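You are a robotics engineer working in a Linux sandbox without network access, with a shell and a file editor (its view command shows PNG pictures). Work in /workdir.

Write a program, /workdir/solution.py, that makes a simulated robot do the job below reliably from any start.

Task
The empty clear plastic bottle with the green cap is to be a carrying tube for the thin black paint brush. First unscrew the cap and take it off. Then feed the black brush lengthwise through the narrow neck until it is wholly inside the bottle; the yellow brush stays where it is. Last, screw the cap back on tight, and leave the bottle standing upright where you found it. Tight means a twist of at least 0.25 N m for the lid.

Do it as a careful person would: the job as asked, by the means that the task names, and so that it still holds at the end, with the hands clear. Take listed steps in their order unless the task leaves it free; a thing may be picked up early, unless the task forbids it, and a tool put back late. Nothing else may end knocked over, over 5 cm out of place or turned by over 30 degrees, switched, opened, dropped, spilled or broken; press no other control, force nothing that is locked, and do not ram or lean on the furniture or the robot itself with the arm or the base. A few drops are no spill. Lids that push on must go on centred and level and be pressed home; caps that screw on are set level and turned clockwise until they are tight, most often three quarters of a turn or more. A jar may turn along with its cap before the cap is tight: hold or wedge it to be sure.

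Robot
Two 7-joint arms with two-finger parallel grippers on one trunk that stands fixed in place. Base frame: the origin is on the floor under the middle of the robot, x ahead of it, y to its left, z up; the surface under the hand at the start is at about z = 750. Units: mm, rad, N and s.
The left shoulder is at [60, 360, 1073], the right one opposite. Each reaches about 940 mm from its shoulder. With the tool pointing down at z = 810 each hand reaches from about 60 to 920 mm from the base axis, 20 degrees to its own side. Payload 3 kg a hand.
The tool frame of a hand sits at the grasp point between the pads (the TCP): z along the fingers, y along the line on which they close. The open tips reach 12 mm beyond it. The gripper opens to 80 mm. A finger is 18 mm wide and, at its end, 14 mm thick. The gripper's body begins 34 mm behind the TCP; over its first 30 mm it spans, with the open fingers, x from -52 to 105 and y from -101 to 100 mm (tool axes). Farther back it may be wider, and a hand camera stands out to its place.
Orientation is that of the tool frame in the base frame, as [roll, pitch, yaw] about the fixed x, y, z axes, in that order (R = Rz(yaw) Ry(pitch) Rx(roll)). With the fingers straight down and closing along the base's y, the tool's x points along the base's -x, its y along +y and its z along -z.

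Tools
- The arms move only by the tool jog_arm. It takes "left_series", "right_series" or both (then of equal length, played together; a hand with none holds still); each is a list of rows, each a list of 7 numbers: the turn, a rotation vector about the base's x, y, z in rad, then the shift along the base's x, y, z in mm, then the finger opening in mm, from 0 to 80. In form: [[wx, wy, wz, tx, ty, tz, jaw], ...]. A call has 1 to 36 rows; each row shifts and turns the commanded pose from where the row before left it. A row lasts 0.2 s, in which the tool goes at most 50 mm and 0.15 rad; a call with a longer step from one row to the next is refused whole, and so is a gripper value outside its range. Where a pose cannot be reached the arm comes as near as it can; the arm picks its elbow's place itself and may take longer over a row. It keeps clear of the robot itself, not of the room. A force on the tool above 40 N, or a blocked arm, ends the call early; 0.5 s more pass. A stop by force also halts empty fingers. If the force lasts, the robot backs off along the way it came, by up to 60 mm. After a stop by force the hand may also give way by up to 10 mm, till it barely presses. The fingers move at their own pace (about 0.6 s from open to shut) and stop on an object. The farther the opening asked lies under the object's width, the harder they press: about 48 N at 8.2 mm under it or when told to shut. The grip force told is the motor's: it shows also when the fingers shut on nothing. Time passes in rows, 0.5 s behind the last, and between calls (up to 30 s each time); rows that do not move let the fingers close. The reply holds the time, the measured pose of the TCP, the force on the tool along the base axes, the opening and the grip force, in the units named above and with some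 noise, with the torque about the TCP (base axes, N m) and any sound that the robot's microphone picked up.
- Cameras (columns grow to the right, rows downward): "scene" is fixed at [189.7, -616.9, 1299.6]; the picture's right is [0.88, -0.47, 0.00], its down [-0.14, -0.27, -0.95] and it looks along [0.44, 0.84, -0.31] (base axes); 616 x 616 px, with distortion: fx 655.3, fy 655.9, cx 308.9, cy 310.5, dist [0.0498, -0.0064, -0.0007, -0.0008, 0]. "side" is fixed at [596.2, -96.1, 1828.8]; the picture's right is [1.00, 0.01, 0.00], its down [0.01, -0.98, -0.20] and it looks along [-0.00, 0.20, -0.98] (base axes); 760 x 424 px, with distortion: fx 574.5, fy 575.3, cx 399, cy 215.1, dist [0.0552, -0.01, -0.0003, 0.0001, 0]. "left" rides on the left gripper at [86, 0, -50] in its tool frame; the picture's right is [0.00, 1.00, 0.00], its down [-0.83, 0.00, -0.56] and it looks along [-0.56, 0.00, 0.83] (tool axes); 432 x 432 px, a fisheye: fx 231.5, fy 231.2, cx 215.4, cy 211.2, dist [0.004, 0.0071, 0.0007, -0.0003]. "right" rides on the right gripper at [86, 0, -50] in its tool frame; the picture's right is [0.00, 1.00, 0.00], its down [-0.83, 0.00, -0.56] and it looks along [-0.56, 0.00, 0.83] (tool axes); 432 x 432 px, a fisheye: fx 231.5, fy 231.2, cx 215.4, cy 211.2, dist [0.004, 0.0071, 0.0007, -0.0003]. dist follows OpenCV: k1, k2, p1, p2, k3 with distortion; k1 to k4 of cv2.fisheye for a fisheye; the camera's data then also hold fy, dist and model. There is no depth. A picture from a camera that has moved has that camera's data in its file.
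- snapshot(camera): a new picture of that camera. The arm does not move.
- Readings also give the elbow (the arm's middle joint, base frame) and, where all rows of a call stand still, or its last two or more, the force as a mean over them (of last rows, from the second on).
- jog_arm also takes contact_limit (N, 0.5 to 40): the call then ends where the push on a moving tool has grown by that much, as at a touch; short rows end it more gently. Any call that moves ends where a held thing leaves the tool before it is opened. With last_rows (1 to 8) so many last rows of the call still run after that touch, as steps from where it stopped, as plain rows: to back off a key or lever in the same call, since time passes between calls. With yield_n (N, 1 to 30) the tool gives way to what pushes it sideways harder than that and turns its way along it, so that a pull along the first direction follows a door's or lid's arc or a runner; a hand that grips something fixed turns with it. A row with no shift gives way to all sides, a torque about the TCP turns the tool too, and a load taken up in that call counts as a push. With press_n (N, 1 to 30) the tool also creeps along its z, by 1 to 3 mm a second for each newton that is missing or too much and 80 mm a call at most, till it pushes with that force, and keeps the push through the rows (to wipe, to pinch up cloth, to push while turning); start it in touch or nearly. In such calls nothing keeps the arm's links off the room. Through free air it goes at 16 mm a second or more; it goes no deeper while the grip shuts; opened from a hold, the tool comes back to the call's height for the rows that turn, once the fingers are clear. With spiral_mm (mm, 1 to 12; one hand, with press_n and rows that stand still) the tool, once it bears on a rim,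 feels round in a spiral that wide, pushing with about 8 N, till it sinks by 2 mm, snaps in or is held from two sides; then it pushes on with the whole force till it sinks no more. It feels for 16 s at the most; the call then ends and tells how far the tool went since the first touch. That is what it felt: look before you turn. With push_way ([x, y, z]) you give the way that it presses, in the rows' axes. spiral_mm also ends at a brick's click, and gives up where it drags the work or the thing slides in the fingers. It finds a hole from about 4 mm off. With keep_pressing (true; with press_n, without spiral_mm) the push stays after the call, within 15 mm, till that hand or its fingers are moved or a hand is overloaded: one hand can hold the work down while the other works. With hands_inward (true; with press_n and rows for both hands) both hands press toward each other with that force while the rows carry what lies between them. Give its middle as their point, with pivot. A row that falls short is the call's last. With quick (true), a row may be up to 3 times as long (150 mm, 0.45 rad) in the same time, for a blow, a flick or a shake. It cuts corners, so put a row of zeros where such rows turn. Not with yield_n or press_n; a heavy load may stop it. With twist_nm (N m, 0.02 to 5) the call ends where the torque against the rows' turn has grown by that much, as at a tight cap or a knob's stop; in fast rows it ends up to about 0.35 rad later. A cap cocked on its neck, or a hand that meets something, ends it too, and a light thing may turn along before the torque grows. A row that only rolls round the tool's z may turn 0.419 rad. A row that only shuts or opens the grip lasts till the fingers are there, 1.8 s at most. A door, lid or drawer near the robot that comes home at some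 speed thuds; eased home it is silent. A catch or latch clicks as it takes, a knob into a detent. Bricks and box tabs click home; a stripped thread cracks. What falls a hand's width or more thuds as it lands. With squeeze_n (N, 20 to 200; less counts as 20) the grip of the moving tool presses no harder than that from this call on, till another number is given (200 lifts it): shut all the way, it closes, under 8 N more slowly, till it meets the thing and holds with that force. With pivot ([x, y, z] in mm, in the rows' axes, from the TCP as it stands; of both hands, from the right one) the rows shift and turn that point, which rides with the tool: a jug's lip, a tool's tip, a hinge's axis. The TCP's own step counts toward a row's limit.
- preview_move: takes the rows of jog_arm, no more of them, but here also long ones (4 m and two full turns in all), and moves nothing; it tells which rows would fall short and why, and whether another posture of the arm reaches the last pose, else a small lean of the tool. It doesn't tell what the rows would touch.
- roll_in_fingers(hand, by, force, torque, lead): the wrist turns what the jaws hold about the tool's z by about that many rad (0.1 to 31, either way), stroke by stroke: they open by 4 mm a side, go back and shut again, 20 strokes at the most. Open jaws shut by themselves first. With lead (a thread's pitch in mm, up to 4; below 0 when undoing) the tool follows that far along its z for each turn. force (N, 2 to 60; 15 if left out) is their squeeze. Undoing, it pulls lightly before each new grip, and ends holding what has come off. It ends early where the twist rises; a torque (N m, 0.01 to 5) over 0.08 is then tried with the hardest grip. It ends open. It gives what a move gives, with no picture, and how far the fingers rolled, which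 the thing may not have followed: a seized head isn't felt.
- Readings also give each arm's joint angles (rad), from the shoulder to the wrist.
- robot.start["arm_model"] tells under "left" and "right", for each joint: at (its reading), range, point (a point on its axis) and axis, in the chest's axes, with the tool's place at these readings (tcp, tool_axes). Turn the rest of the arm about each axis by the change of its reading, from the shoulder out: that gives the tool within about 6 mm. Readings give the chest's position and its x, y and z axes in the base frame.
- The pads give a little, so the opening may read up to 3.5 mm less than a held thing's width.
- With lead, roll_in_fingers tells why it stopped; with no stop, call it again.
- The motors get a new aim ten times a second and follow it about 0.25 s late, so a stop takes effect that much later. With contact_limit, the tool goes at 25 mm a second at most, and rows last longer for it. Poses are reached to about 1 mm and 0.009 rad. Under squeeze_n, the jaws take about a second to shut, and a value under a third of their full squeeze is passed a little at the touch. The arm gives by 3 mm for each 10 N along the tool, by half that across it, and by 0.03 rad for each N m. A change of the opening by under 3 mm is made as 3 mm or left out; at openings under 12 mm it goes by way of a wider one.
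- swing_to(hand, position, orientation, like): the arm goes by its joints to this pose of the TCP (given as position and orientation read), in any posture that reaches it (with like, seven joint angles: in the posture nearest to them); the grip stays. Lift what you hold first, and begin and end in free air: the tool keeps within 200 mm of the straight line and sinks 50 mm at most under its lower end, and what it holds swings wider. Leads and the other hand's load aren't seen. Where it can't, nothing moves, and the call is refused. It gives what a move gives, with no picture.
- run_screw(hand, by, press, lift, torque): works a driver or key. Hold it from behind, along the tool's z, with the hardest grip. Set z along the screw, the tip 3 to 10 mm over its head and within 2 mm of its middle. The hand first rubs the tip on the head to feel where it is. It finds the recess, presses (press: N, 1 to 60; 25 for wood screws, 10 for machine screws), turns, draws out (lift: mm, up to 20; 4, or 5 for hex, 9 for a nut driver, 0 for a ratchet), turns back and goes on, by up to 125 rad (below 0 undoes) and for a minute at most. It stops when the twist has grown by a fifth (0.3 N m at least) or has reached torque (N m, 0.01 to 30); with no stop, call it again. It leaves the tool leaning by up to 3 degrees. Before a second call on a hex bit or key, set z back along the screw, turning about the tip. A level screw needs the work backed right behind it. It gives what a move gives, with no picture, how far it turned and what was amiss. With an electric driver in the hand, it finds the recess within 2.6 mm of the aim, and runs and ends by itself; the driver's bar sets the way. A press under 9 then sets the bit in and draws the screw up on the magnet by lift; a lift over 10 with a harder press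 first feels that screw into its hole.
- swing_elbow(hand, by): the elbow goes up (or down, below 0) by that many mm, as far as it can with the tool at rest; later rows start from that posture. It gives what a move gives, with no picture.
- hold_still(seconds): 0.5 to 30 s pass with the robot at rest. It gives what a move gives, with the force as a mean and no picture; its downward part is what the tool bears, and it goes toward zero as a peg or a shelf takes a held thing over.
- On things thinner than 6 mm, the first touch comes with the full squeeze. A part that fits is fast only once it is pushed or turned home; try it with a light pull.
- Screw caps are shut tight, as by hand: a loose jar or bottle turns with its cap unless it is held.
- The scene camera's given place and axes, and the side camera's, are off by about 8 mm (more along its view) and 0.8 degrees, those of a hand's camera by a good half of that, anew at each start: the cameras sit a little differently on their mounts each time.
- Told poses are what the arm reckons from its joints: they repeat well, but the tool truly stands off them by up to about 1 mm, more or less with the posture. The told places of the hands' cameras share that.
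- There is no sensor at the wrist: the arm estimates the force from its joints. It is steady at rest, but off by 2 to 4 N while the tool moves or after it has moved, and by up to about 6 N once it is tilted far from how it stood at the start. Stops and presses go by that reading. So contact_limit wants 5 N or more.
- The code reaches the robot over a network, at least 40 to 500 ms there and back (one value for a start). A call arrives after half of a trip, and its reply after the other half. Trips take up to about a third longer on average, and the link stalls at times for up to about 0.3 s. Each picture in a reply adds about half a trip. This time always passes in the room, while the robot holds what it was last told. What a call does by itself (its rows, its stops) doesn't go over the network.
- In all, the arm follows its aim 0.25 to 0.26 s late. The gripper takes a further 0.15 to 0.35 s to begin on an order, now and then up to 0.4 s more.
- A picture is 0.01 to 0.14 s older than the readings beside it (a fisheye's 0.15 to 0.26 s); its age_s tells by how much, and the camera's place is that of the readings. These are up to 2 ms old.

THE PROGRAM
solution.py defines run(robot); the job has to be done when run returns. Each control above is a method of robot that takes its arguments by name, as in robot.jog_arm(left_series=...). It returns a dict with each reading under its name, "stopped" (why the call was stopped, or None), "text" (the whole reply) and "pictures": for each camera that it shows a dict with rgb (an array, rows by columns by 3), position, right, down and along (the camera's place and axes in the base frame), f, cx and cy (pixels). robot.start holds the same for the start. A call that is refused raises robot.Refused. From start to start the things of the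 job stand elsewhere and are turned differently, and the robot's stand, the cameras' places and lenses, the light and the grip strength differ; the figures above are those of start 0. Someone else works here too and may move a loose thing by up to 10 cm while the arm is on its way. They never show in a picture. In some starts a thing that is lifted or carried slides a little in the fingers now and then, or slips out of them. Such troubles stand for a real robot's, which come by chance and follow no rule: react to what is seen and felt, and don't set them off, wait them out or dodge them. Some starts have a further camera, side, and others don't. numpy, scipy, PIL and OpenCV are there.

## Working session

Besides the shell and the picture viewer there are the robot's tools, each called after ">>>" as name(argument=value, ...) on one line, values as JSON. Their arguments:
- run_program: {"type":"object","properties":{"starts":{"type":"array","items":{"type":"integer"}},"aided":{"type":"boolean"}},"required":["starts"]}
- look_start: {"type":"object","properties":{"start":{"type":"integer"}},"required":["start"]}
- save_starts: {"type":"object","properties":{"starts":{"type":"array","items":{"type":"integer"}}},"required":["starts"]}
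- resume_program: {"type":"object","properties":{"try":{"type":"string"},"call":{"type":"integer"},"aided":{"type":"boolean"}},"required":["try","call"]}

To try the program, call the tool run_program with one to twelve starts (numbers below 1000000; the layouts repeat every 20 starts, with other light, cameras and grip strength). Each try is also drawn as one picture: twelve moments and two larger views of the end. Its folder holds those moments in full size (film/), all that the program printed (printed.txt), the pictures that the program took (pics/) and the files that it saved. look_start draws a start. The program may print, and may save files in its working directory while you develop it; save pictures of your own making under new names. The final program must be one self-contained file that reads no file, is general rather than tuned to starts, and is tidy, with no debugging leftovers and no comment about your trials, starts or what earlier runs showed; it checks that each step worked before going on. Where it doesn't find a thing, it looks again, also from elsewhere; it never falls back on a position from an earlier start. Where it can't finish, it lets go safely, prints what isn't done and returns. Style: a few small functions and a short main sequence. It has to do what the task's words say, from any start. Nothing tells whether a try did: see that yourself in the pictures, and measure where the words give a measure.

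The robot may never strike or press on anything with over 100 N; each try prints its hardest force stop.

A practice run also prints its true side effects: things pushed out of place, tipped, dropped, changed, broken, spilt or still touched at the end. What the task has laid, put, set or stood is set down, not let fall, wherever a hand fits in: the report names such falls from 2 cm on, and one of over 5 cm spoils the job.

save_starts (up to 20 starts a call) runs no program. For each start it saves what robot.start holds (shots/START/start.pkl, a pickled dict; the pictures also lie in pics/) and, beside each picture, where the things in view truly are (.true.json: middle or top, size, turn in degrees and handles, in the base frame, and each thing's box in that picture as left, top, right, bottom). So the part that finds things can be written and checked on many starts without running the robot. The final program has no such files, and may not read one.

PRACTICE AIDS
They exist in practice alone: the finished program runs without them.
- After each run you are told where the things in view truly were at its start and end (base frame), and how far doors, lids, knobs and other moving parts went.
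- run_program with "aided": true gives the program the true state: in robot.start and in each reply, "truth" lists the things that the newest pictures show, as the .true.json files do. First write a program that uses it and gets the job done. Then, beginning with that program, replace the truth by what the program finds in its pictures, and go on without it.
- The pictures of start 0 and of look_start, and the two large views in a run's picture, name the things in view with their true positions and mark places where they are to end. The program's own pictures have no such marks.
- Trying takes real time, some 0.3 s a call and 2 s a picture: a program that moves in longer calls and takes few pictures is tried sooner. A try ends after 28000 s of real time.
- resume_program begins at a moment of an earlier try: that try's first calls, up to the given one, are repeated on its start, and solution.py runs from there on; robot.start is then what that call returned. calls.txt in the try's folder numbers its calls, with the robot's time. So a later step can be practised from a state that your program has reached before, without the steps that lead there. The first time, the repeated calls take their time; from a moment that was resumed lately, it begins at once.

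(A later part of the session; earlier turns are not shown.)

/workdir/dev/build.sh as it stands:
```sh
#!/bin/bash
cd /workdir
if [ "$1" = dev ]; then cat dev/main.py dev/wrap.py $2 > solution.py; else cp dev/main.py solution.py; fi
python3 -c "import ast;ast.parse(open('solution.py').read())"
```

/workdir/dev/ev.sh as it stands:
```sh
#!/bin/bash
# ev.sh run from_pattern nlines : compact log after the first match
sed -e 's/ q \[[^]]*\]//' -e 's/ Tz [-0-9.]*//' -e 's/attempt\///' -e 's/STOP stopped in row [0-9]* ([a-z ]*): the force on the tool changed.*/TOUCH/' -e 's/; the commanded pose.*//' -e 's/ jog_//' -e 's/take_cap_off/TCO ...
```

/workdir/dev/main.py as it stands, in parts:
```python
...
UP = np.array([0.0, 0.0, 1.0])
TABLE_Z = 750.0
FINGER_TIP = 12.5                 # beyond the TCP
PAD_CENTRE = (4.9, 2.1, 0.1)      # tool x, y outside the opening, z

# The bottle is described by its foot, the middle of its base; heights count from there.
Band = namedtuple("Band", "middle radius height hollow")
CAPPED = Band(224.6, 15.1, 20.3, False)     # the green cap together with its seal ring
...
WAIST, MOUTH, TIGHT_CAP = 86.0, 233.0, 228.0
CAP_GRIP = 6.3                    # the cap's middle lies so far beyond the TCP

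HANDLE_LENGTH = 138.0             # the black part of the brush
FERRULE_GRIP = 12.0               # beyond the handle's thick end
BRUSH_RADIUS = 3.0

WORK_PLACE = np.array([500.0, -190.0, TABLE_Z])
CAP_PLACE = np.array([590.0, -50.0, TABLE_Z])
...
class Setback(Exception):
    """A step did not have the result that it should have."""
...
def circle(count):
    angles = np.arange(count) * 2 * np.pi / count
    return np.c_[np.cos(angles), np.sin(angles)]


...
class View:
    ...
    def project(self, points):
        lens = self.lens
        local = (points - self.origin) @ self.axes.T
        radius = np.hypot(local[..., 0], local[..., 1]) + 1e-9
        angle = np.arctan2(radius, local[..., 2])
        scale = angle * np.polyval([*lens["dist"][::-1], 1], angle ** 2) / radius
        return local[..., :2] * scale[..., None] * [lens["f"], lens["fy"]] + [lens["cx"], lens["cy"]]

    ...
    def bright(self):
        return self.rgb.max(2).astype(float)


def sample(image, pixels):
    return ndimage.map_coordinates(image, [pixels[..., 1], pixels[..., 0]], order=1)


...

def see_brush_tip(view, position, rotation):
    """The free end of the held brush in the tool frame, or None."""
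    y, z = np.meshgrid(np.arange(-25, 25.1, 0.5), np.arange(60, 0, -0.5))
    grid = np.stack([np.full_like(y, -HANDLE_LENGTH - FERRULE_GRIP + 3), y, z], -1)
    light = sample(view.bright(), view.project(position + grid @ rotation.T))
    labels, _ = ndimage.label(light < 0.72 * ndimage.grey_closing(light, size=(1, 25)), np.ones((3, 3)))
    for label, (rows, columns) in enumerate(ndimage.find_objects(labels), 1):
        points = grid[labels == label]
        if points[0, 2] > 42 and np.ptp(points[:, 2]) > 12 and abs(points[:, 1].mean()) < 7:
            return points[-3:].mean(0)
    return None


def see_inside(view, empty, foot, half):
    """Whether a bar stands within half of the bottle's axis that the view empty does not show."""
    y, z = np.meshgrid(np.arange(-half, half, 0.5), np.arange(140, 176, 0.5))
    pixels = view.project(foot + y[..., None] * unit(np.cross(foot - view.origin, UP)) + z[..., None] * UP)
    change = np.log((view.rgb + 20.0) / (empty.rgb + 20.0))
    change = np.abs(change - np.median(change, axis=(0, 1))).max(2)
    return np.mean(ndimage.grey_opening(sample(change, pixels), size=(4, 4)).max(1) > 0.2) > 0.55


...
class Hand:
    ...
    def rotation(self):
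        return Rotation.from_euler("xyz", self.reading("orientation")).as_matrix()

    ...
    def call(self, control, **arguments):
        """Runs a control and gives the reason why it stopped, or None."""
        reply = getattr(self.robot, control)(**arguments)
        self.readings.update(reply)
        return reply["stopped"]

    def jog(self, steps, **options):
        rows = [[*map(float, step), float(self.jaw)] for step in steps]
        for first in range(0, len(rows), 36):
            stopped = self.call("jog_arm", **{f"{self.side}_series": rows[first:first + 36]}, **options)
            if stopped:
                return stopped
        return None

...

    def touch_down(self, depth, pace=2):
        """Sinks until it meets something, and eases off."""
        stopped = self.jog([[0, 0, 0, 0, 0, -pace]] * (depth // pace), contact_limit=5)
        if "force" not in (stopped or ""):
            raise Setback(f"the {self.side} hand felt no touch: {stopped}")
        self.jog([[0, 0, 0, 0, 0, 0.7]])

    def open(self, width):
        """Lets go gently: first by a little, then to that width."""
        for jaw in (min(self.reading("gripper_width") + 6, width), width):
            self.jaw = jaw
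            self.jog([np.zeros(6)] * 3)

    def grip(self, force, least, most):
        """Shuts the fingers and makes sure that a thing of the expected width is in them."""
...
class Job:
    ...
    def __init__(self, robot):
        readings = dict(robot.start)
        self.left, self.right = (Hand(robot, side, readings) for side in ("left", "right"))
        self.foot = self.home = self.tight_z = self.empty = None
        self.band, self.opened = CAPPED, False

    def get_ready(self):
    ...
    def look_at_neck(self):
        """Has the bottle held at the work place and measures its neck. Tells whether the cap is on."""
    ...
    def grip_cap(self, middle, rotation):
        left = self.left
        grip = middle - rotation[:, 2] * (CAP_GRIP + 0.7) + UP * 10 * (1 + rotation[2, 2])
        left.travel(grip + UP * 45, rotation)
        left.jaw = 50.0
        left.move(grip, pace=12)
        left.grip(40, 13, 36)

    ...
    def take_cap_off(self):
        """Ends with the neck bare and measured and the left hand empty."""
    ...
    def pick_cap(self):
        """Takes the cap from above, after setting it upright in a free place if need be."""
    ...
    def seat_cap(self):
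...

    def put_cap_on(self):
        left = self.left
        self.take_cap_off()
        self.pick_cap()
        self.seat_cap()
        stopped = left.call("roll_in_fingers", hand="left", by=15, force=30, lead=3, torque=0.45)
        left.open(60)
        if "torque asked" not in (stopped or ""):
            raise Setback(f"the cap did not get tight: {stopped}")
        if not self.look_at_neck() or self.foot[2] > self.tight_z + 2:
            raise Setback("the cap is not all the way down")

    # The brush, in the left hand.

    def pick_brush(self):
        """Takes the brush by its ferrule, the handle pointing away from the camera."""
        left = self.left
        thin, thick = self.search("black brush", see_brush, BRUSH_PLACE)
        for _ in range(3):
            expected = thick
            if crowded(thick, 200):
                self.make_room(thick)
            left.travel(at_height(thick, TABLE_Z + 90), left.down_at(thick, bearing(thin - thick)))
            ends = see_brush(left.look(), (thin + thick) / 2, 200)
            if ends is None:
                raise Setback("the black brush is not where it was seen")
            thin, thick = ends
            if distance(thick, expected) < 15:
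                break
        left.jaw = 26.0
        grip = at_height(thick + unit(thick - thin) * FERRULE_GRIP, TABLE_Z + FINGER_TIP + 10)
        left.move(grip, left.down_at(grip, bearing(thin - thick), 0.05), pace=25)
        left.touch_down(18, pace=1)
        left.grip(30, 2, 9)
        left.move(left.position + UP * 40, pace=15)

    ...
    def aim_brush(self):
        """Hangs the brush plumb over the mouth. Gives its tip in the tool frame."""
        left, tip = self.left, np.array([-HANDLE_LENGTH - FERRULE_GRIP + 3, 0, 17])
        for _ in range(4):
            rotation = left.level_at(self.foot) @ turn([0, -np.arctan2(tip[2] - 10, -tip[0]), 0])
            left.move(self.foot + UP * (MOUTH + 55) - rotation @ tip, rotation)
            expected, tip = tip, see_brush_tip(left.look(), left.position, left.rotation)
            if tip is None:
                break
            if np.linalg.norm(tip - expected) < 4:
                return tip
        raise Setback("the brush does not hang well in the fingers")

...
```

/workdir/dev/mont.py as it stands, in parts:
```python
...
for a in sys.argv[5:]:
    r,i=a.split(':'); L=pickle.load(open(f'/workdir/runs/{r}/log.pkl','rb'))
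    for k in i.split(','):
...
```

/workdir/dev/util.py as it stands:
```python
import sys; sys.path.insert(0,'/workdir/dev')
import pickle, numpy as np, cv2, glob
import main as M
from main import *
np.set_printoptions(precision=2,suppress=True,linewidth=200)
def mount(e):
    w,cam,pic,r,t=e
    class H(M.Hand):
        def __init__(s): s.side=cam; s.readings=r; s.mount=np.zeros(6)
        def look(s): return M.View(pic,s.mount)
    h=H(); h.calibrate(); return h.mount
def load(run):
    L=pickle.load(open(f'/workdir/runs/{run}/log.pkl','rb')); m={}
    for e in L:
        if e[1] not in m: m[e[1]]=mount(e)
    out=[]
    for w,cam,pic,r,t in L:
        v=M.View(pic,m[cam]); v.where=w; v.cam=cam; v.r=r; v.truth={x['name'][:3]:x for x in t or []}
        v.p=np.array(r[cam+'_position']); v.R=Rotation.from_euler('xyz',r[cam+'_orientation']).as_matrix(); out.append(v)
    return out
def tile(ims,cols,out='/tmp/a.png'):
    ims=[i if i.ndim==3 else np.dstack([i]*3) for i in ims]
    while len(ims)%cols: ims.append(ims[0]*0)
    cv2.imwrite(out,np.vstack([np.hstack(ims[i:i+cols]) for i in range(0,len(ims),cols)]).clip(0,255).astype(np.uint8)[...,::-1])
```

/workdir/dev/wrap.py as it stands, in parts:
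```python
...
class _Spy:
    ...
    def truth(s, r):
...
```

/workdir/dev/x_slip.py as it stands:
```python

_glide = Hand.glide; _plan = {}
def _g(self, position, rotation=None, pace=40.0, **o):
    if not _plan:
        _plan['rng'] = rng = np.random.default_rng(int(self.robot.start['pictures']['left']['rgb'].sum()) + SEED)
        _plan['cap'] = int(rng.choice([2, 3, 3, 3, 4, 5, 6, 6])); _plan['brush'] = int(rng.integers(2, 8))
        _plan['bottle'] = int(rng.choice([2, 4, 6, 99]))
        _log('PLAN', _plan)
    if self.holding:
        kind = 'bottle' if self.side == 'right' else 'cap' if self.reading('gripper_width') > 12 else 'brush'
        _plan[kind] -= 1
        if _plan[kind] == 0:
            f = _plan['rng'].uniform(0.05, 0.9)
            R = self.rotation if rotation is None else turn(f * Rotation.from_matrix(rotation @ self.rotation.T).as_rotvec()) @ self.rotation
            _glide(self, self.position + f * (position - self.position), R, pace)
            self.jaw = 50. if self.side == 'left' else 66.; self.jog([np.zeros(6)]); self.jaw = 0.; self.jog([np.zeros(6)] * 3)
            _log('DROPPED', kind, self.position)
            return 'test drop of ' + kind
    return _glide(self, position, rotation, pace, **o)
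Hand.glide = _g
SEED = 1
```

>>> run_program(starts=[47,55,59,60,61,62,63,64,65,66], aided=true)

```text
start 47: the program ran to its end; ended at 830 s after 343 calls; force stops 0; side effects: none; picture: runs/018_start47/film.png
truly, at the start (base frame, mm): soda bottle middle [570.0, -54.0, 866.0], turned 154.0 degrees; black paint brush middle [480.0, 150.0, 753.0], turned -180.0 degrees; lid middle [570.0, -54.0, 978.0], turned 154.0 degrees
truly, at the end (base frame, mm): soda bottle middle [567.0, -51.0, 866.0], turned 140.0 degrees; black paint brush middle [562.0, -51.0, 844.0], turned 148.0 degrees; lid middle [567.0, -51.0, 978.0], turned 136.0 degrees
take_cap_off: the left hand was stopped: test drop of cap
feed_brush: the left hand was stopped: test drop of brush
put_cap_on: the left hand was stopped: stopped in row 5 (left hand): the held thing left the tool; the commanded pose is now the measured one
put_cap_on: the bottle does not stand upright in the fingers
put_cap_on: the left hand was stopped: stopped in row 4 (left hand): the held thing left the tool; the commanded pose is now the measured one
put_cap_on: the right hand was stopped: test drop of bottle

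start 55: the program ran to its end; ended at 513 s after 252 calls; force stops 0; side effects: none; picture: runs/018_start55/film.png
truly, at the start (base frame, mm): soda bottle middle [377.0, -90.0, 866.0], turned -4.0 degrees; black paint brush middle [480.0, 150.0, 753.0], turned -180.0 degrees; lid middle [377.0, -90.0, 978.0], turned -4.0 degrees; yellow paint brush middle [620.0, 190.0, 753.0], turned -180.0 degrees
truly, at the end (base frame, mm): soda bottle middle [376.0, -91.0, 866.0], turned -6.0 degrees; black paint brush middle [369.0, -91.0, 844.0], turned 1.0 degrees; lid middle [376.0, -91.0, 978.0], turned 77.0 degrees
feed_brush: the left hand was stopped: test drop of brush
put_cap_on: the left hand was stopped: test drop of cap
put_cap_on: the right hand was stopped: test drop of bottle

start 59: the program ran to its end; ended at 591 s after 248 calls; force stops 0; side effects: none; picture: runs/018_start59/film.png
truly, at the start (base frame, mm): soda bottle middle [357.0, -121.0, 866.0], turned 154.0 degrees; black paint brush middle [480.0, 150.0, 753.0], turned 180.0 degrees; lid middle [357.0, -121.0, 978.0], turned 154.0 degrees
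truly, at the end (base frame, mm): soda bottle middle [357.0, -121.0, 866.0], turned 148.0 degrees; black paint brush middle [351.0, -124.0, 844.0], turned -160.0 degrees; lid middle [357.0, -121.0, 978.0], turned -128.0 degrees
take_cap_off: the right hand was stopped: test drop of bottle
feed_brush: the left hand was stopped: test drop of brush
put_cap_on: the left hand was stopped: test drop of cap

start 60: the program ran to its end; ended at 512 s after 245 calls; force stops 0; side effects: none; picture: runs/018_start60/film.png
truly, at the start (base frame, mm): soda bottle middle [782.0, -27.0, 866.0], turned -64.0 degrees; black paint brush middle [530.0, 200.0, 753.0], turned -180.0 degrees; lid middle [782.0, -27.0, 978.0], turned -64.0 degrees
truly, at the end (base frame, mm): soda bottle middle [780.0, -27.0, 866.0], turned -54.0 degrees; black paint brush middle [785.0, -34.0, 844.0], turned -41.0 degrees; lid middle [780.0, -27.0, 978.0], turned 29.0 degrees
take_cap_off: the left hand was stopped: stopped in row 7 (left hand): the held thing left the tool; the commanded pose is now the measured one
feed_brush: the left hand was stopped: test drop of brush
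put_cap_on: the left hand was stopped: test drop of cap
put_cap_on: the right hand was stopped: test drop of bottle

start 61: the program ran to its end; ended at 615 s after 339 calls; force stops 0; side effects: soda/cap on the floor; soda/cap was dropped, not set down; picture: runs/018_start61/film.png
truly, at the start (base frame, mm): soda bottle middle [679.0, -210.0, 866.0], turned -180.0 degrees; black paint brush middle [480.0, 200.0, 753.0], turned 180.0 degrees; lid middle [679.0, -210.0, 978.0], turned -180.0 degrees
truly, at the end (base frame, mm): soda bottle middle [679.0, -214.0, 866.0], turned 179.0 degrees; black paint brush middle [672.0, -218.0, 844.0], turned -21.0 degrees
take_cap_off: the left hand was stopped: test drop of cap
feed_brush: the left hand was stopped: test drop of brush
put_cap_on: the right hand was stopped: test drop of bottle
put_cap_on: the cap is not to be seen
put_cap_on: the bottle does not stand upright in the fingers
put_cap_on: the cap is not to be seen
put_cap_on: the cap is not to be seen
Not done: put_cap_on, return_bottle

start 62: the program ran to its end; ended at 316 s after 138 calls; force stops 0; side effects: none; picture: runs/018_start62/film.png
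truly, at the start (base frame, mm): soda bottle middle [408.0, -231.0, 866.0], turned -144.0 degrees; black paint brush middle [480.0, 100.0, 753.0], turned -180.0 degrees; lid middle [408.0, -231.0, 978.0], turned -144.0 degrees
truly, at the end (base frame, mm): soda bottle middle [409.0, -231.0, 866.0], turned -139.0 degrees; black paint brush middle [508.0, 311.0, 753.0], turned -13.0 degrees; lid middle [590.0, -52.0, 758.0], turned -152.0 degrees
feed_brush: the left hand was stopped: test drop of brush
feed_brush: the left hand felt no touch: None
feed_brush: the left hand felt no touch: None
feed_brush: the left hand felt no touch: None
feed_brush: the left hand felt no touch: None
Not done: feed_brush, put_cap_on, return_bottle

start 63: the program ran to its end; ended at 572 s after 270 calls; force stops 1, the hardest at 40 N; side effects: none; picture: runs/018_start63/film.png
truly, at the start (base frame, mm): soda bottle middle [487.0, -243.0, 866.0], turned -89.0 degrees; black paint brush middle [530.0, 100.0, 753.0], turned -180.0 degrees; lid middle [487.0, -243.0, 978.0], turned -89.0 degrees
truly, at the end (base frame, mm): soda bottle middle [487.0, -241.0, 866.0], turned -92.0 degrees; black paint brush middle [490.0, -246.0, 844.0], turned 26.0 degrees; lid middle [487.0, -241.0, 978.0], turned 2.0 degrees
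feed_brush: the left hand was stopped: test drop of brush
put_cap_on: the left hand was stopped: test drop of cap
put_cap_on: the right hand was stopped: test drop of bottle
put_cap_on: the left hand was stopped: stopped in row 6 (left hand): the force on the tool passed its limit at 40 N (the readings are from after the stop); the commanded pose is now the measured one

start 64: the program ran to its end; ended at 592 s after 237 calls; force stops 0; side effects: none; picture: runs/018_start64/film.png
truly, at the start (base frame, mm): soda bottle middle [337.0, -244.0, 866.0], turned 9.0 degrees; black paint brush middle [480.0, 150.0, 753.0], turned -180.0 degrees; lid middle [337.0, -244.0, 978.0], turned 9.0 degrees
truly, at the end (base frame, mm): soda bottle middle [340.0, -244.0, 866.0], turned 8.0 degrees; black paint brush middle [336.0, -239.0, 844.0], turned 10.0 degrees; lid middle [340.0, -244.0, 979.0], turned 177.0 degrees
take_cap_off: the left hand was stopped: test drop of cap
feed_brush: the left hand was stopped: test drop of brush
put_cap_on: the right hand was stopped: test drop of bottle

start 65: the program ran to its end; ended at 502 s after 240 calls; force stops 0; side effects: none; picture: runs/018_start65/film.png
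truly, at the start (base frame, mm): soda bottle middle [408.0, -305.0, 866.0], turned -99.0 degrees; black paint brush middle [480.0, 100.0, 753.0], turned -180.0 degrees; lid middle [408.0, -305.0, 978.0], turned -99.0 degrees
truly, at the end (base frame, mm): soda bottle middle [409.0, -306.0, 866.0], turned -98.0 degrees; black paint brush middle [480.0, 123.0, 753.0], turned -180.0 degrees; lid middle [477.0, -155.0, 766.0], turned -152.0 degrees
take_cap_off: the left hand was stopped: test drop of cap
feed_brush: the left hand was stopped: test drop of brush
feed_brush: the brush did not go through the neck
feed_brush: the brush did not go through the neck
feed_brush: the brush did not go through the neck
feed_brush: the brush did not go through the neck
Not done: feed_brush, put_cap_on, return_bottle

start 66: the program ran to its end; ended at 482 s after 199 calls; force stops 0; side effects: none; picture: runs/018_start66/film.png
truly, at the start (base frame, mm): soda bottle middle [645.0, -271.0, 866.0], turned -12.0 degrees; black paint brush middle [480.0, 150.0, 753.0], turned 180.0 degrees; lid middle [645.0, -271.0, 978.0], turned -12.0 degrees
truly, at the end (base frame, mm): soda bottle middle [646.0, -273.0, 866.0], turned 12.0 degrees; black paint brush middle [650.0, -268.0, 844.0], turned -21.0 degrees; lid middle [646.0, -273.0, 979.0], turned 150.0 degrees
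take_cap_off: the right hand was stopped: test drop of bottle
take_cap_off: the left hand was stopped: test drop of cap
feed_brush: the left hand was stopped: test drop of brush
put_cap_on: the bottle does not stand upright in the fingers
```

```bash
cd /workdir; dev/ev.sh 018_start62 "DROPPED brush" 32; echo ......; dev/ev.sh 018_start65 "DROPPED brush" 50
```

```text
DROPPED brush [ 480.5  180.1 1087. ]
SETBACK the left hand was stopped: test drop of brush
 71 t177 attempt L [480.1, 180.0, 1230.4] w 0.0 F [-2.2, -0.4, -0.6]   
 72 t179 attempt swin L [449.7, 299.9, 1230.3] w 0.0 F [-0.9, -0.1, 0.5] {'position': [450.0, 300.0, 1230.0], 'orientation': [3.141592653589793, 0, 3.141592653589793], 'l
 74 FB/brush_inside snap right #12
      truth soda[500, -190, 868] y-151 t0  | blac[508, 311, 753] y-13 t89 inL[-59.2, 10.4, 477.2] | lid[590, -52, 758] y-152 t0 
       see_inside 0.0
 75 t184 FB/pick_brush/search L [480.4, 180.5, 1059.8] w 80.0 F [-0.4, 1.0, 0.6]   
 77 FB/pick_brush/search snap left #13
      truth soda[500, -190, 868] y-151 t0  | blac[508, 311, 753] y-13 t89  | lid[590, -52, 758] y-152 t0 
       see_brush [[489.98, 226.0, 753.0], [519.0, 357.0, 753.0]]
 78 t189 FB/pick_brush L [519.3, 356.4, 1030.2] w 80.0 F [-0.6, -1.2, 0.7]   
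 79 t191 FB/pick_brush L [519.2, 357.3, 840.4] w 80.0 F [-1.4, -0.4, 0.9]   
 81 FB/pick_brush snap left #14
      truth soda[500, -190, 868] y-151 t0  | blac[508, 311, 753] y-13 t89  | lid[590, -52, 758] y-152 t0 
       see_brush [[490.84, 226.43, 753.0], [519.26, 356.11, 753.0]]
 82 t195 FB/pick_brush L [521.3, 368.3, 771.4] w 44.0 F [-0.8, -1.2, 0.4]   
 83 t199 FB/pick_brush L [521.6, 367.9, 754.4] w 26.0 F [-0.5, 0.8, 1.3]   
SETBACK the left hand felt no touch: None
 85 t206 attempt L [521.7, 367.9, 1229.1] w 26.0 F [-0.5, 1.2, -1.3]   
 86 t209 attempt swin L [449.5, 300.0, 1230.5] w 26.0 F [0.0, 0.2, -0.9] {'position': [450.0, 300.0, 1230.0], 'orientation': [3.141592653589793, 0, 3.141592653589793], 'l
 88 FB/brush_inside snap right #15
      truth soda[500, -190, 868] y-151 t0  | blac[508, 311, 753] y-13 t89  | lid[590, -52, 758] y-152 t0 in[-138.9, -351.6, 473.1]
       see_inside 0.0
 89 t214 FB/pick_brush/search L [479.9, 179.6, 1059.3] w 80.0 F [-0.4, 1.6, 1.4]   
 91 FB/pick_brush/search snap left #16
      truth soda[500, -190, 868] y-151 t0  | blac[508, 311, 753] y-13 t89  | lid[590, -52, 758] y-152 t0 
       see_brush [[490.28, 226.94, 753.0], [519.16, 357.19, 753.0]]
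 92 t218 FB/pick_brush L [519.7, 357.0, 1029.9] w 80.0 F [-0.6, -0.4, 0.0]   
 93 t221 FB/pick_brush L [518.8, 357.5, 840.4] w 80.0 F [-0.8, 0.9, 0.2]   
 95 FB/pick_brush snap left #17
      truth soda[500, -190, 868] y-151 t0  | blac[508, 311, 753] y-13 t89  | lid[590, -52, 758] y-152 t0 
......
DROPPED brush [480.8 167.2 896.1]
SETBACK the left hand was stopped: test drop of brush
 61 t130 FB/pick_brush/search L [479.9, 179.7, 1060.4] w 80.0 F [-0.5, -2.1, -0.1]   
 63 FB/pick_brush/search snap left #11
      truth soda[500, -191, 868] y-103 t0  | blac[519, 113, 753] y-143 t89  | lid[477, -155, 766] y-152 t90 
       see_brush [[561.55, 59.42, 753.0], [492.38, 150.29, 753.0]]
 64 t133 FB/pick_brush L [492.7, 150.3, 839.8] w 80.0 F [-1.9, -0.7, 0.3]   
 66 FB/pick_brush snap left #12
      truth soda[500, -191, 868] y-103 t0  | blac[519, 113, 753] y-143 t89  | lid[477, -155, 766] y-152 t90 
       see_brush [[571.82, 45.74, 753.0], [491.97, 150.62, 753.0]]
 67 t136 FB/pick_brush L [484.5, 160.4, 772.4] w 44.0 F [-0.7, 0.4, 2.1]   
 68 t139 FB/pick_brush L [485.1, 160.3, 762.3] w 26.0 F [0.1, -0.8, 1.8]   TOUCH
 69 t140 FB/pick_brush L [485.0, 160.3, 763.8] w 26.0 F [-0.4, 0.0, 0.6]   
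 70 t142 FB/pick_brush L [485.1, 160.3, 763.7] w 4.3 F [-0.4, 0.1, 0.6] {'squeeze_n': 30}  
 71 t144 FB/pick_brush L [484.8, 160.8, 802.9] w 4.3 F [-0.3, 0.2, -2.5]   
 72 t146 FB L [480.3, 179.9, 1030.8] w 4.3 F [0.6, 1.3, -2.2]   
 73 t151 FB L [480.1, 179.5, 1030.7] w 4.3 F [-6.0, 0.0, -0.5]   
 75 FB snap right #13
      truth soda[500, -191, 868] y-103 t0  | blac[477, 166, 973] y-20 t3 inL[-57.5, 0.2, 14.2] | lid[477, -155, 766] y-152 t90 
 76 t154 FB L [480.3, 180.2, 1182.7] w 4.3 F [-4.1, 0.5, -2.2]   
 77 t157 FB/aim_brush L [503.3, -181.3, 1185.6] w 4.3 F [-6.1, 0.6, -3.8]   
 79 FB/aim_brush snap left #14
      truth soda[500, -191, 868] y-103 t0  | blac[500, -192, 1128] y-20 t1 inL[-57.0, 0.8, 14.3] | lid[477, -155, 766] y-152 t90 
       see_brush_tip [-147.0, 1.0, 29.0]
 80 t159 FB/aim_brush L [504.8, -180.6, 1186.3] w 4.3 F [-5.9, 0.9, -3.1]   
 82 FB/aim_brush snap left #15
      truth soda[500, -191, 868] y-103 t0  | blac[503, -187, 1128] y-20 t4 inL[-57.3, 0.2, 14.4] | lid[477, -155, 766] y-152 t90 
       see_brush_tip [-147.0, 1.5, 29.5]
 83 t162 FB L [505.1, -180.6, 1142.9] w 4.3 F [-5.9, 1.5, -1.5]   
 84 t164 FB L [505.2, -181.5, 1131.3] w 4.3 F [-5.3, 1.3, -0.4] {'contact_limit': 6}  TOUCH
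SETBACK the brush did not go through the neck
 86 t167 FB/lay_brush_down L [505.0, -181.5, 1183.1] w 4.3 F [-5.3, 0.0, -2.6]   
 87 t170 FB/lay_brush_down L [505.4, -181.5, 1182.4] w 4.3 F [1.1, -0.4, -0.3]   
 88 t177 FB/lay_brush_down L [480.0, 180.2, 1182.8] w 4.3 F [1.7, 0.2, -0.7]   
 89 t180 FB/lay_brush_down L [479.9, 180.4, 1182.8] w 4.3 F [-2.7, 1.5, -2.0]   
 90 t183 FB/lay_brush_down L [479.8, 180.3, 950.4] w 4.3 F [-1.0, 0.0, -1.2]   
 91 t187 FB/lay_brush_down L [480.0, 180.2, 814.2] w 4.7 F [0.6, 0.8, 0.3]   
 92 t195 FB/lay_brush_down L [479.9, 179.6, 779.0] w 4.7 F [0.6, 1.9, -0.5]   
 93 t199 FB/lay_brush_down L [479.4, 180.3, 763.7] w 4.7 F [-0.5, -1.1, 0.7]   TOUCH
 94 t200 FB/lay_brush_down L [479.3, 180.3, 764.8] w 4.7 F [-0.5, -1.1, -0.6]   
 95 t201 FB/lay_brush_down L [479.3, 180.3, 764.9] w 10.5 F [-0.6, -1.2, -0.4]   
 96 t202 FB/lay_brush_down L [479.3, 180.4, 764.8] w 25.7 F [-0.7, -1.2, -0.6]   
 97 t205 FB/look_at_neck L [479.6, 180.3, 1030.2] w 79.7 F [1.8, 1.3, -3.2]   
 98 t209 FB/look_at_neck L [501.1, -190.8, 1030.0] w 79.7 F [-0.7, 1.3, -1.1]   
 99 t210 FB/look_at_neck L [501.6, -190.3, 1029.6] w 79.7 F [-0.3, 1.0, -0.5]   
101 FB/look_at_neck snap left #16
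      truth soda[500, -191, 867] y-103 t0  | blac[479, 122, 753] y-180 t89  | lid[477, -155, 766] y-152 t90 
102 t215 FB/look_at_neck L [501.5, -190.3, 1029.4] w 79.7 F [-1.7, 1.4, -0.9]   
104 FB/look_at_neck snap left #17
      truth soda[500, -191, 867] y-103 t0  | blac[479, 122, 753] y-180 t89  | lid[477, -155, 766] y-152 t90 
```

```bash
cd /workdir; cat > /tmp/c5.py <<'E'
import sys; sys.path.insert(0,'/workdir/dev')
from util import *
V=load('018_start65'); ims=[]
for v in V:
    if v.where.endswith('aim_brush'):
        tip=see_brush_tip(v,v.p,v.R); u,w=v.project(v.p+v.R@np.array([-147,0,17.])).round().astype(int)
        im=cv2.resize(v.rgb[w-60:w+40,u-50:u+50],None,fx=4,fy=4,interpolation=cv2.INTER_CUBIC)
        q=(v.project(v.p+v.R@tip)-[u-50,w-60]+.5)*4; cv2.circle(im,tuple(q.astype(int).tolist()),3,(255,0,0),1)
        ims.append(im); print(tip)
tile(ims[:3]+[cv2.resize(V[14].rgb,(400,400))],4)
E
python3 /tmp/c5.py
```

```text
[-147.    1.   29.]
[-147.     1.5   29.5]
[-147.     2.    29.5]
[-147.     1.5   29.5]
[-147.     1.5   29.5]
[-147.    1.   29.]
[-147.     1.5   29.5]
[-147.     2.    29.5]
```

View /tmp/a.png

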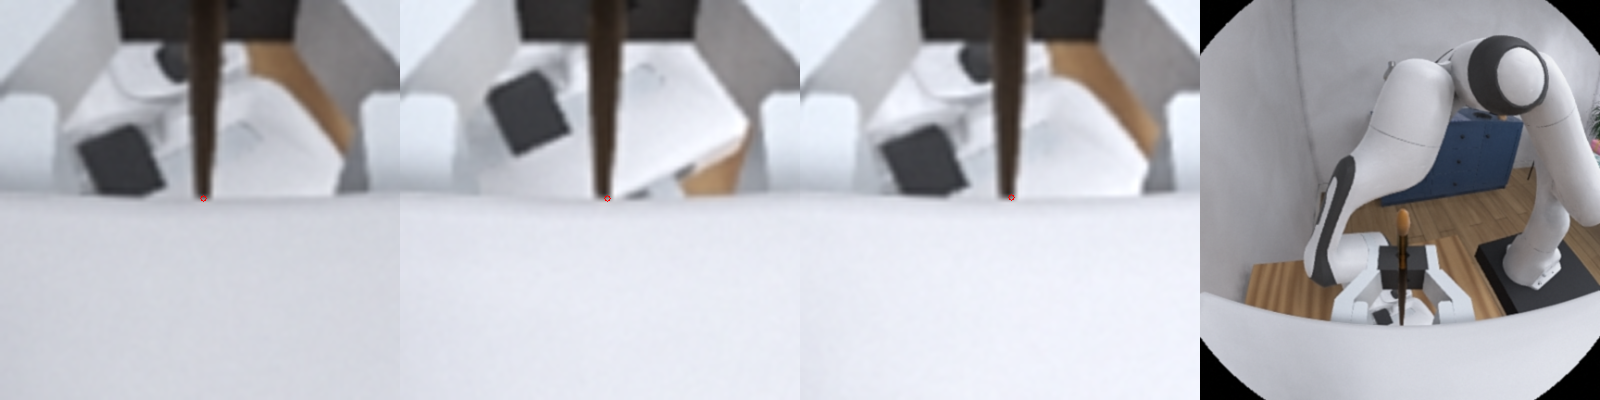

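```bash
cd /workdir; cat > /tmp/c6.py <<'E'
import sys; sys.path.insert(0,'/workdir/dev')
from util import *
import os
from multiprocessing import Pool
def f(run):
    try: V=load(run)
    except Exception as e: return []
    return [(run,v) for v in V if v.where.endswith('aim_brush')][:1]
R=sum(Pool(4).map(f,[r for r in sorted(os.listdir('runs')) if int(r[:3])>=9 and os.path.exists(f'runs/{r}/log.pkl')]),[])
pickle.dump(R,open('/tmp/tips.pkl','wb'))
ims=[];seen=set()
for run,v in R:
    if run[4:] in seen: continue
    seen.add(run[4:])
    tip=see_brush_tip(v,v.p,v.R); u,w=v.project(v.p+v.R@np.array([-147,0,17.])).round().astype(int)
    t=v.truth.get('bla'); c=(np.array(t['centre'])-v.p)@v.R if t else None
    # occlusion edge
    z=np.arange(60,-20,-0.5); 
    print(run,tip,c, t and t['tilt'], ((v.origin-v.p)@v.R))
    im=cv2.resize(v.rgb[w-35:w+15,u-20:u+20],None,fx=4,fy=4,interpolation=cv2.INTER_CUBIC)
    cv2.putText(im,run[9:],(2,12),0,0.5,(255,0,0),1)
    ims.append(im)
tile(ims[:50],10)
E
python3 /tmp/c6.py
```

```text
012_start20 [-147.      2.17   23.83] [-55.67  -0.1   15.78] 3 [ 85.03  -1.51 -51.43]
012_start21 [-147.     -0.5    18.67] [-57.33  -0.98  13.08] 0 [ 87.11   0.57 -51.18]
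012_start22 [-147.     9.    19.5] [-56.44   0.36  14.52] 1 [ 86.16  -0.57 -46.13]
012_start23 [-147.     0.    20.5] [-57.79   0.12  14.37] 1 [ 83.54   1.37 -50.79]
012_start27 [-147.    -0.5   29.5] [-57.61   0.01  17.63] 5 [ 82.6    0.65 -41.01]
012_start29 [-147.     0.5   17.5] [-57.93   0.12  13.52] 0 [ 83.43  -1.37 -45.97]
012_start34 [-147.     -1.     27.17] [-58.48   0.23  17.07] 4 [ 88.79   4.53 -50.34]
012_start39 [-147.    -0.5   17. ] [-56.18  -0.2   12.94] 1 [ 86.45  -0.1  -52.15]
015_start40 [-147.    -0.5   16.5] [-58.19  -0.11  12.82] 1 [ 93.1    5.39 -52.2 ]
015_start41 [-147.    -1.    20.5] [-57.58  -0.45  10.85] 1 [ 86.87   1.5  -58.54]
015_start42 [-147.    5.   17.] [-58.34  -0.02  12.89] 0 [ 89.87  -1.13 -57.95]
015_start43 [-147.    -0.5   19. ] [-57.42  -0.4   12.3 ] 0 [ 81.55   2.27 -51.21]
015_start44 [-147.    0.   18.] [-58.23  -0.23  13.66] 1 [ 92.23  -3.61 -58.19]
015_start46 [-147.    -1.    16.5] [-57.39   0.21  13.89] 1 [ 83.56  -4.9  -51.33]
015_start47 [-147.     -0.33   31.33] [-57.56  -2.38  16.31] 6 [ 85.04   4.88 -55.68]
017_start45 [-147.   -1.   31.] [-55.94   0.01  18.77] 6 [ 81.93   5.48 -45.54]
017_start53 [-147.     1.    20.5] [-57.68   0.21  14.1 ] 1 [ 82.84   2.77 -48.36]
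017_start54 [-147.     -0.33   19.83] [-57.38   0.36  13.62] 0 [ 91.95   2.93 -49.61]
017_start55 [-147.      0.83   18.17] [-57.5    0.37  13.45] 1 [ 80.05   0.96 -46.39]
017_start56 [-147.    -0.5   18.5] [-57.62   0.22  13.72] 1 [ 85.48  -2.6  -49.87]
017_start57 [-147.     -0.5    19.17] [-56.03   0.01  13.72] 1 [ 87.81   1.98 -53.49]
017_start58 [-147.     -0.5    18.67] [-57.    -0.53  14.18] 1 [ 87.44   1.86 -55.31]
018_start59 [-147.      0.5    19.33] [-57.77   0.72  14.65] 2 [ 87.27   2.11 -49.5 ]
018_start60 [-147.    0.   37.] [-56.21  -0.51  21.61] 8 [ 81.95  -2.34 -46.41]
018_start61 [-147.     -0.83   22.33] [-56.47  -0.5   15.8 ] 2 [ 81.33   0.88 -43.97]
018_start63 [-147.     -0.33   18.33] [-57.25  -0.24  13.05] 1 [ 81.04   1.96 -49.14]
018_start64 [-147.     -0.67   17.17] [-57.65  -0.13  13.1 ] 1 [ 84.61   1.24 -48.7 ]
018_start65 [-147.    1.   29.] [-56.97   0.83  14.3 ] 1 [ 86.86  -1.16 -61.79]
018_start66 [-147.     0.5   10.5] [-55.24   0.37  10.73] 1 [ 92.59   1.83 -47.68]
```

View /tmp/a.png

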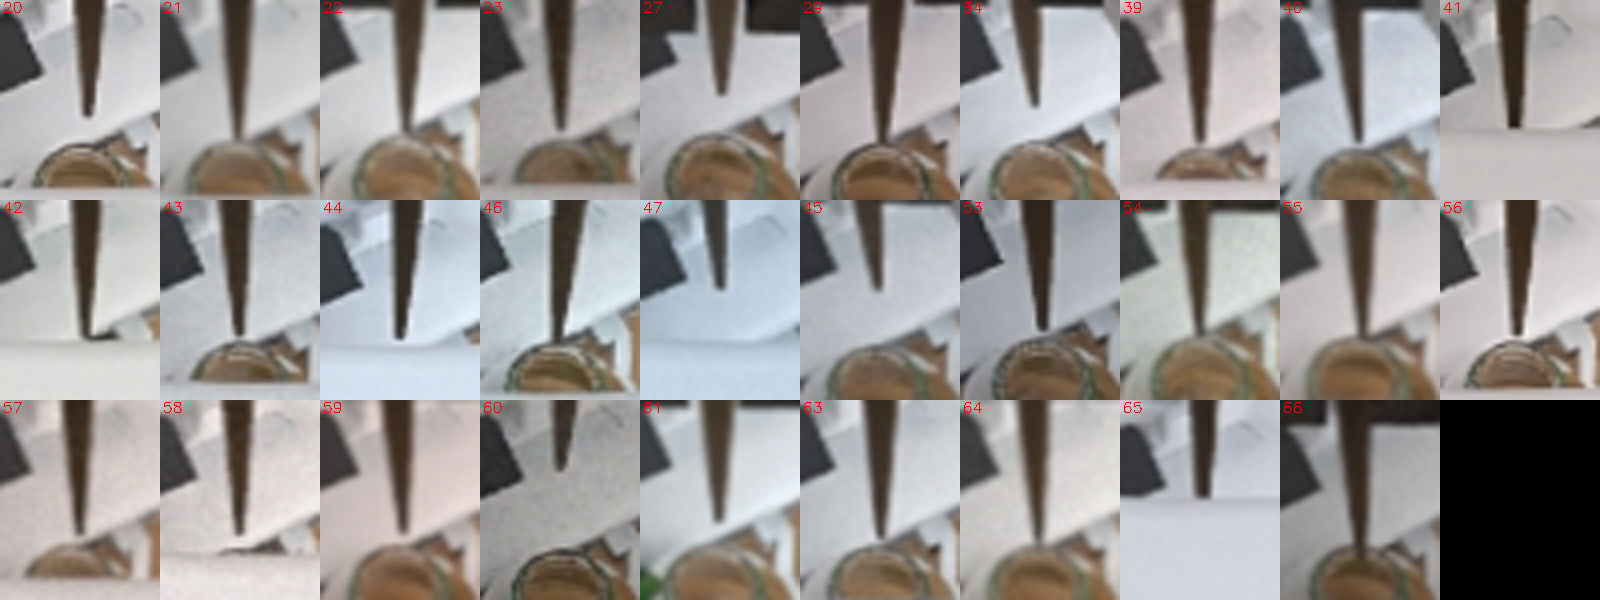

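```bash
cd /workdir; n=$(grep -n "passed its limit" runs/018_start63/log.txt | head -1 | cut -d: -f1); sed -n "$((n-22)),$((n+2))p" runs/018_start63/log.txt | sed -e 's/ q \[[^]]*\]//' -e 's/ Tz [-0-9.]*//' -e 's/attempt\/put_cap_on\///' | grep -v fit_green | cut -c1-170; echo; for s in 47 66; do n=$(grep -n "SETBACK the bottle does not stand upright" runs/018_start$s/log.txt | head -1 | cut -d: -f1); sed -n "$((n-18)),$((n))p" runs/018_start$s/log.txt | sed -e 's/ q \[[^]]*\]//' -e 's/ Tz [-0-9.]*//' -e 's/attempt\/put_cap_on\///' | cut -c1-170; echo; done
```

```text
       see_band [498.54, -186.56, 751.71]
159 t331 pick_cap/search jog_ L [590.3, -49.9, 1059.9] w 79.9 F [0.0, 1.4, -1.3]   
161 pick_cap/search snap left #29
      truth soda[499, -187, 867] y-90 t0  | blac[505, -189, 845] y29 t5  | lid[573, -78, 758] y-85 t0 
       see_green_spot [571.0, -81.0, 750.0]
162 t337 pick_cap/fetch_cap/make_room/park_left jog_ L [450.2, 300.1, 1229.5] w 79.9 F [0.9, 1.1, 0.0]   
163 t338 pick_cap/fetch_cap/make_room/stand_bottle jog_ R [500.8, -193.3, 848.6] w 55.1 F [1.4, -2.7, -1.6]   
164 t343 pick_cap/fetch_cap/make_room/stand_bottle jog_ R [330.0, -412.2, 848.2] w 55.1 F [1.7, -3.5, -0.4]   
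165 t346 pick_cap/fetch_cap/make_room/stand_bottle jog_ R [330.1, -412.7, 835.6] w 55.1 F [2.0, -5.0, 2.3] {'contact_limit': 5}  STOP stopped in row 8 (right hand): the f
166 t347 pick_cap/fetch_cap/make_room/stand_bottle jog_ R [330.2, -413.0, 836.6] w 55.1 F [1.3, -4.4, 1.3]   
167 t351 pick_cap/fetch_cap jog_ L [570.5, -81.2, 1030.0] w 79.9 F [-1.1, 1.8, 0.2]   
168 t353 pick_cap/fetch_cap jog_ L [571.2, -81.5, 820.0] w 79.9 F [-0.9, 0.0, -0.6]   
170 pick_cap/fetch_cap snap left #30
      truth soda[330, -406, 868] y-98 t0  | blac[335, -409, 845] y21 t5  | lid[573, -78, 758] y-85 t0 
       see_loose_cap [[572.04, -78.01, 757.5], [0.0, 0.0, 1.0]]
171 t356 pick_cap/fetch_cap/grip_cap jog_ L [568.8, -75.3, 810.1] w 79.9 F [-0.4, 1.4, 0.3]   
172 t358 pick_cap/fetch_cap/grip_cap jog_ L [569.2, -75.6, 765.4] w 50.0 F [-1.0, 0.9, -1.5]  ['stops so far: 1, the hardest at 40 N'] STOP stopped in row 6 (left hand): 
SETBACK the left hand was stopped: stopped in row 6 (left hand): the force on the tool passed its limit at 40 N (the readings are from after the stop); the commanded pose
174 t361 take_cap_off/look_at_neck/stand_bottle jog_ R [330.3, -412.7, 848.5] w 55.1 F [1.1, -3.6, -0.4]  ['stops so far: 1, the hardest at 40 N'] 

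       fit_green [[0.18, 0.27, 6.03, -0.0, -0.04], 0.9]
       see_held_cap [[0.18, 0.27, 6.03], 0.04]
162 t390 attempt/put_cap_on roll L [499.0, -186.5, 985.3] w 47.5 F [-0.5, 1.3, -0.1] {'by': 15, 'force': 30, 'lead': 3, 'torque': 0.45} ['fingers rolled: 4.73', 'strokes:
163 t392 attempt/put_cap_on jog_ L [499.0, -186.5, 985.3] w 53.5 F [-0.5, 1.3, -0.1]   
164 t394 attempt/put_cap_on jog_ L [499.0, -186.5, 985.3] w 59.5 F [-0.5, 1.2, -0.1]   
165 t400 look_at_neck jog_ L [499.3, -186.2, 1031.4] w 79.6 F [-0.8, 1.3, -0.1]   
167 look_at_neck snap left #32
      truth soda[500, -189, 868] y150 t5  | blac[502, -183, 845] y156 t10  | lid[499, -180, 980] y94 t5 
168 t407 look_at_neck jog_ L [498.9, -186.2, 1031.2] w 79.6 F [0.0, 2.1, 1.0]   
170 look_at_neck snap left #33
      truth soda[500, -189, 868] y150 t5  | blac[502, -183, 845] y156 t10  | lid[499, -180, 980] y94 t5 
       see_capped 1.0
       fit_green [[497.77, -180.76, 752.17], 0.97]
       see_band [497.77, -180.76, 752.17]
171 t414 look_at_neck/park_left jog_ L [450.4, 300.6, 1230.5] w 79.6 F [-0.5, 1.6, 0.2]   
172 t416 look_at_neck/release_bottle jog_ R [500.3, -192.8, 836.9] w 61.3 F [-1.3, 1.4, -2.1]   
173 t418 look_at_neck/release_bottle jog_ R [500.3, -192.8, 836.9] w 80.0 F [-1.3, 1.5, -2.0]   
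174 t420 look_at_neck/release_bottle jog_ R [515.3, -250.9, 856.5] w 80.0 F [-0.3, 1.8, -0.4]   
SETBACK the bottle does not stand upright in the fingers

128 attempt/feed_brush/brush_inside snap right #21
      truth soda[501, -195, 870] y41 t1  | blac[497, -188, 847] y10 t5  | lid[592, -54, 758] y86 t0 
       see_inside 1.0
129 t311 take_cap_off/look_at_neck jog_ L [522.6, -85.7, 1063.7] w 79.4 F [1.2, 0.5, -0.1]   
130 t319 take_cap_off/look_at_neck jog_ L [497.7, -194.7, 1034.9] w 79.4 F [0.7, 0.8, -0.3]   
131 t323 take_cap_off/look_at_neck jog_ L [498.2, -194.6, 1034.6] w 79.4 F [1.1, 0.5, 0.9]   
133 take_cap_off/look_at_neck snap left #22
      truth soda[501, -195, 870] y41 t1  | blac[497, -188, 847] y10 t5  | lid[592, -54, 758] y86 t0 
134 t329 take_cap_off/look_at_neck jog_ L [497.6, -194.3, 1035.1] w 79.4 F [0.6, 1.3, -0.1]   
136 take_cap_off/look_at_neck snap left #23
      truth soda[501, -195, 870] y41 t1  | blac[497, -188, 847] y10 t5  | lid[592, -54, 758] y86 t0 
       see_capped 0.0
       fit_green [[498.08, -195.12, 755.57], 0.87]
       see_band [498.08, -195.12, 755.57]
137 t336 take_cap_off/look_at_neck/park_left jog_ L [450.0, 299.2, 1230.1] w 79.4 F [0.1, 0.9, -0.3]   
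138 t338 take_cap_off/look_at_neck/release_bottle jog_ R [499.8, -191.8, 838.4] w 61.9 F [-0.6, 2.2, -0.2]   
139 t340 take_cap_off/look_at_neck/release_bottle jog_ R [499.8, -191.8, 838.4] w 80.1 F [-0.7, 2.1, -0.4]   
140 t342 take_cap_off/look_at_neck/release_bottle jog_ R [515.9, -249.9, 858.7] w 80.1 F [-2.7, 2.3, -1.1]   
SETBACK the bottle does not stand upright in the fingers
```

```bash
cd /workdir; python3 - <<'E'
s=open('dev/main.py').read()
def rep(a,b):
    global s
    assert s.count(a)==1,(s.count(a),a)
    s=s.replace(a,b)
i=s.index('def see_brush_tip'); j=s.index('def see_inside')
s=s[:i]+'''def see_brush_tip(view, position, rotation):
    """The free end of the held brush in the tool frame, or None. The gripper's body may hide it."""
    x, camera = HELD_TIP[0], (view.origin - position) @ rotation
    hidden_to = camera[2] + (BODY_EDGE[2] - camera[2]) * (x - camera[0]) / (BODY_EDGE[0] - camera[0])
    y, z = np.meshgrid(np.arange(-25, 25.1, 0.5), np.arange(65, 0, -0.5))
    grid = np.stack([np.full_like(y, x), y, z], -1)
    light = sample(view.bright(), view.project(position + grid @ rotation.T))
    labels, count = ndimage.label(light < 0.72 * ndimage.grey_closing(light, size=(1, 25)), np.ones((3, 3)))
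    for label in range(1, count + 1):
        _, y, z = grid[labels == label].T
        if z[0] > 40 and np.ptp(z) > 10 and abs(np.median(y)) < 7:
            return np.array([x, np.median(y), z[-1] if z[-1] > hidden_to + 3 else min(z[-1], HELD_TIP[2])])
    return None


'''+s[j:]
rep('''FINGER_TIP = 12.5                 # beyond the TCP
''','''FINGER_TIP = 12.5                 # beyond the TCP
FINGER_WIDTH = 18.0
BODY_EDGE = (15.0, 0.0, -34.0)    # the gripper's body bounds the camera's view there; tool frame
''')
rep('''BRUSH_RADIUS = 3.0
''','''BRUSH_RADIUS = 3.0
HELD_TIP = np.array([-147.0, 0.0, 18.0])    # the handle's thin end, in the tool frame, as gripped
''')
rep('''        left, tip = self.left, np.array([-HANDLE_LENGTH - FERRULE_GRIP + 3, 0, 17])
''','''        left, tip = self.left, HELD_TIP
''')
rep('''(MOUTH + 55) - rotation @ tip''','''(MOUTH + 85) - rotation @ tip''')
rep('''    def touch_down(self, depth, pace=2):
        """Sinks until it meets something, and eases off."""
        stopped = self.jog([[0, 0, 0, 0, 0, -pace]] * (depth // pace), contact_limit=5)
        if "force" not in (stopped or ""):
            raise Setback(f"the {self.side} hand felt no touch: {stopped}")
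        self.jog([[0, 0, 0, 0, 0, 0.7]])
''','''    def sink(self, depth, pace=2):
        """Sinks until it meets something, and eases off. Tells whether it has."""
        stopped = self.jog([[0, 0, 0, 0, 0, -pace]] * (depth // pace), contact_limit=5)
        self.jog([[0, 0, 0, 0, 0, 0.7]])
        return "force" in (stopped or "")

    def touch_down(self, depth, pace=2):
        if not self.sink(depth, pace):
            raise Setback(f"the {self.side} hand set nothing down")
''')
rep('''        left.touch_down(18, pace=1)
''','''        left.sink(14, pace=1)
''')
rep('''        grip = middle - rotation[:, 2] * (CAP_GRIP + 0.7) + UP * 10 * (1 + rotation[2, 2])
''','''        grip = middle - rotation[:, 2] * CAP_GRIP
        grip[2] = max(grip[2], TABLE_Z + 2 + np.abs(rotation[2]) @ [FINGER_WIDTH / 2, 0, FINGER_TIP])
''')
i=s.index('    def put_cap_on'); j=s.index('    # The brush, in')
s=s[:i]+'''    def tighten_cap(self):
        stopped = self.left.call("roll_in_fingers", hand="left", by=15, force=30, lead=3, torque=TWIST)
        self.left.open(60)
        if "torque asked" not in (stopped or ""):
            raise Setback(f"the cap did not get tight: {stopped}")
        self.tightened = True

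    def put_cap_on(self):
        if not self.tightened:
            self.take_cap_off()
            self.pick_cap()
            self.seat_cap()
            self.tighten_cap()
        if not self.look_at_neck() or self.foot[2] > self.tight_z + 2:
            self.tightened = False
            raise Setback("the cap is not all the way down")

'''+s[j:]
rep('''        self.band, self.opened = CAPPED, False
''','''        self.band, self.opened, self.tightened = CAPPED, False, False
''')
rep('''CAP_GRIP = 6.3 ''','''TWIST = 0.45                      # N m
CAP_GRIP = 6.3 ''')
open('dev/main.py','w').write(s)
E
cat > /tmp/c7.py <<'E'
import sys; sys.path.insert(0,'/workdir/dev')
from util import *
for run,v in pickle.load(open('/tmp/tips.pkl','rb')):
    tip=see_brush_tip(v,v.p,v.R); t=v.truth.get('bla'); c=(np.array(t['centre'])-v.p)@v.R
    est=10+(c[2]-10)*147/57
    if tip is None or abs(tip[2]-est)>4 or abs(tip[1])>2: print(run,tip,round(est))
E
python3 /tmp/c7.py; sed -i 's/^SEED = .*/SEED = 2/' dev/x_slip.py; dev/build.sh dev "dev/x_slip.py"; awk 'length>110' dev/main.py
```

```text
012_start34 [-147.   -3.   27.] 28
015_start40 [-147.    -3.    16.5] 17
015_start41 [-147.    -2.5   18. ] 12
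015_start47 [-147.   -2.   31.] 26
017_start45 [-147.    -2.5   31. ] 33
017_start47 [-147.   -2.   23.] 18
```

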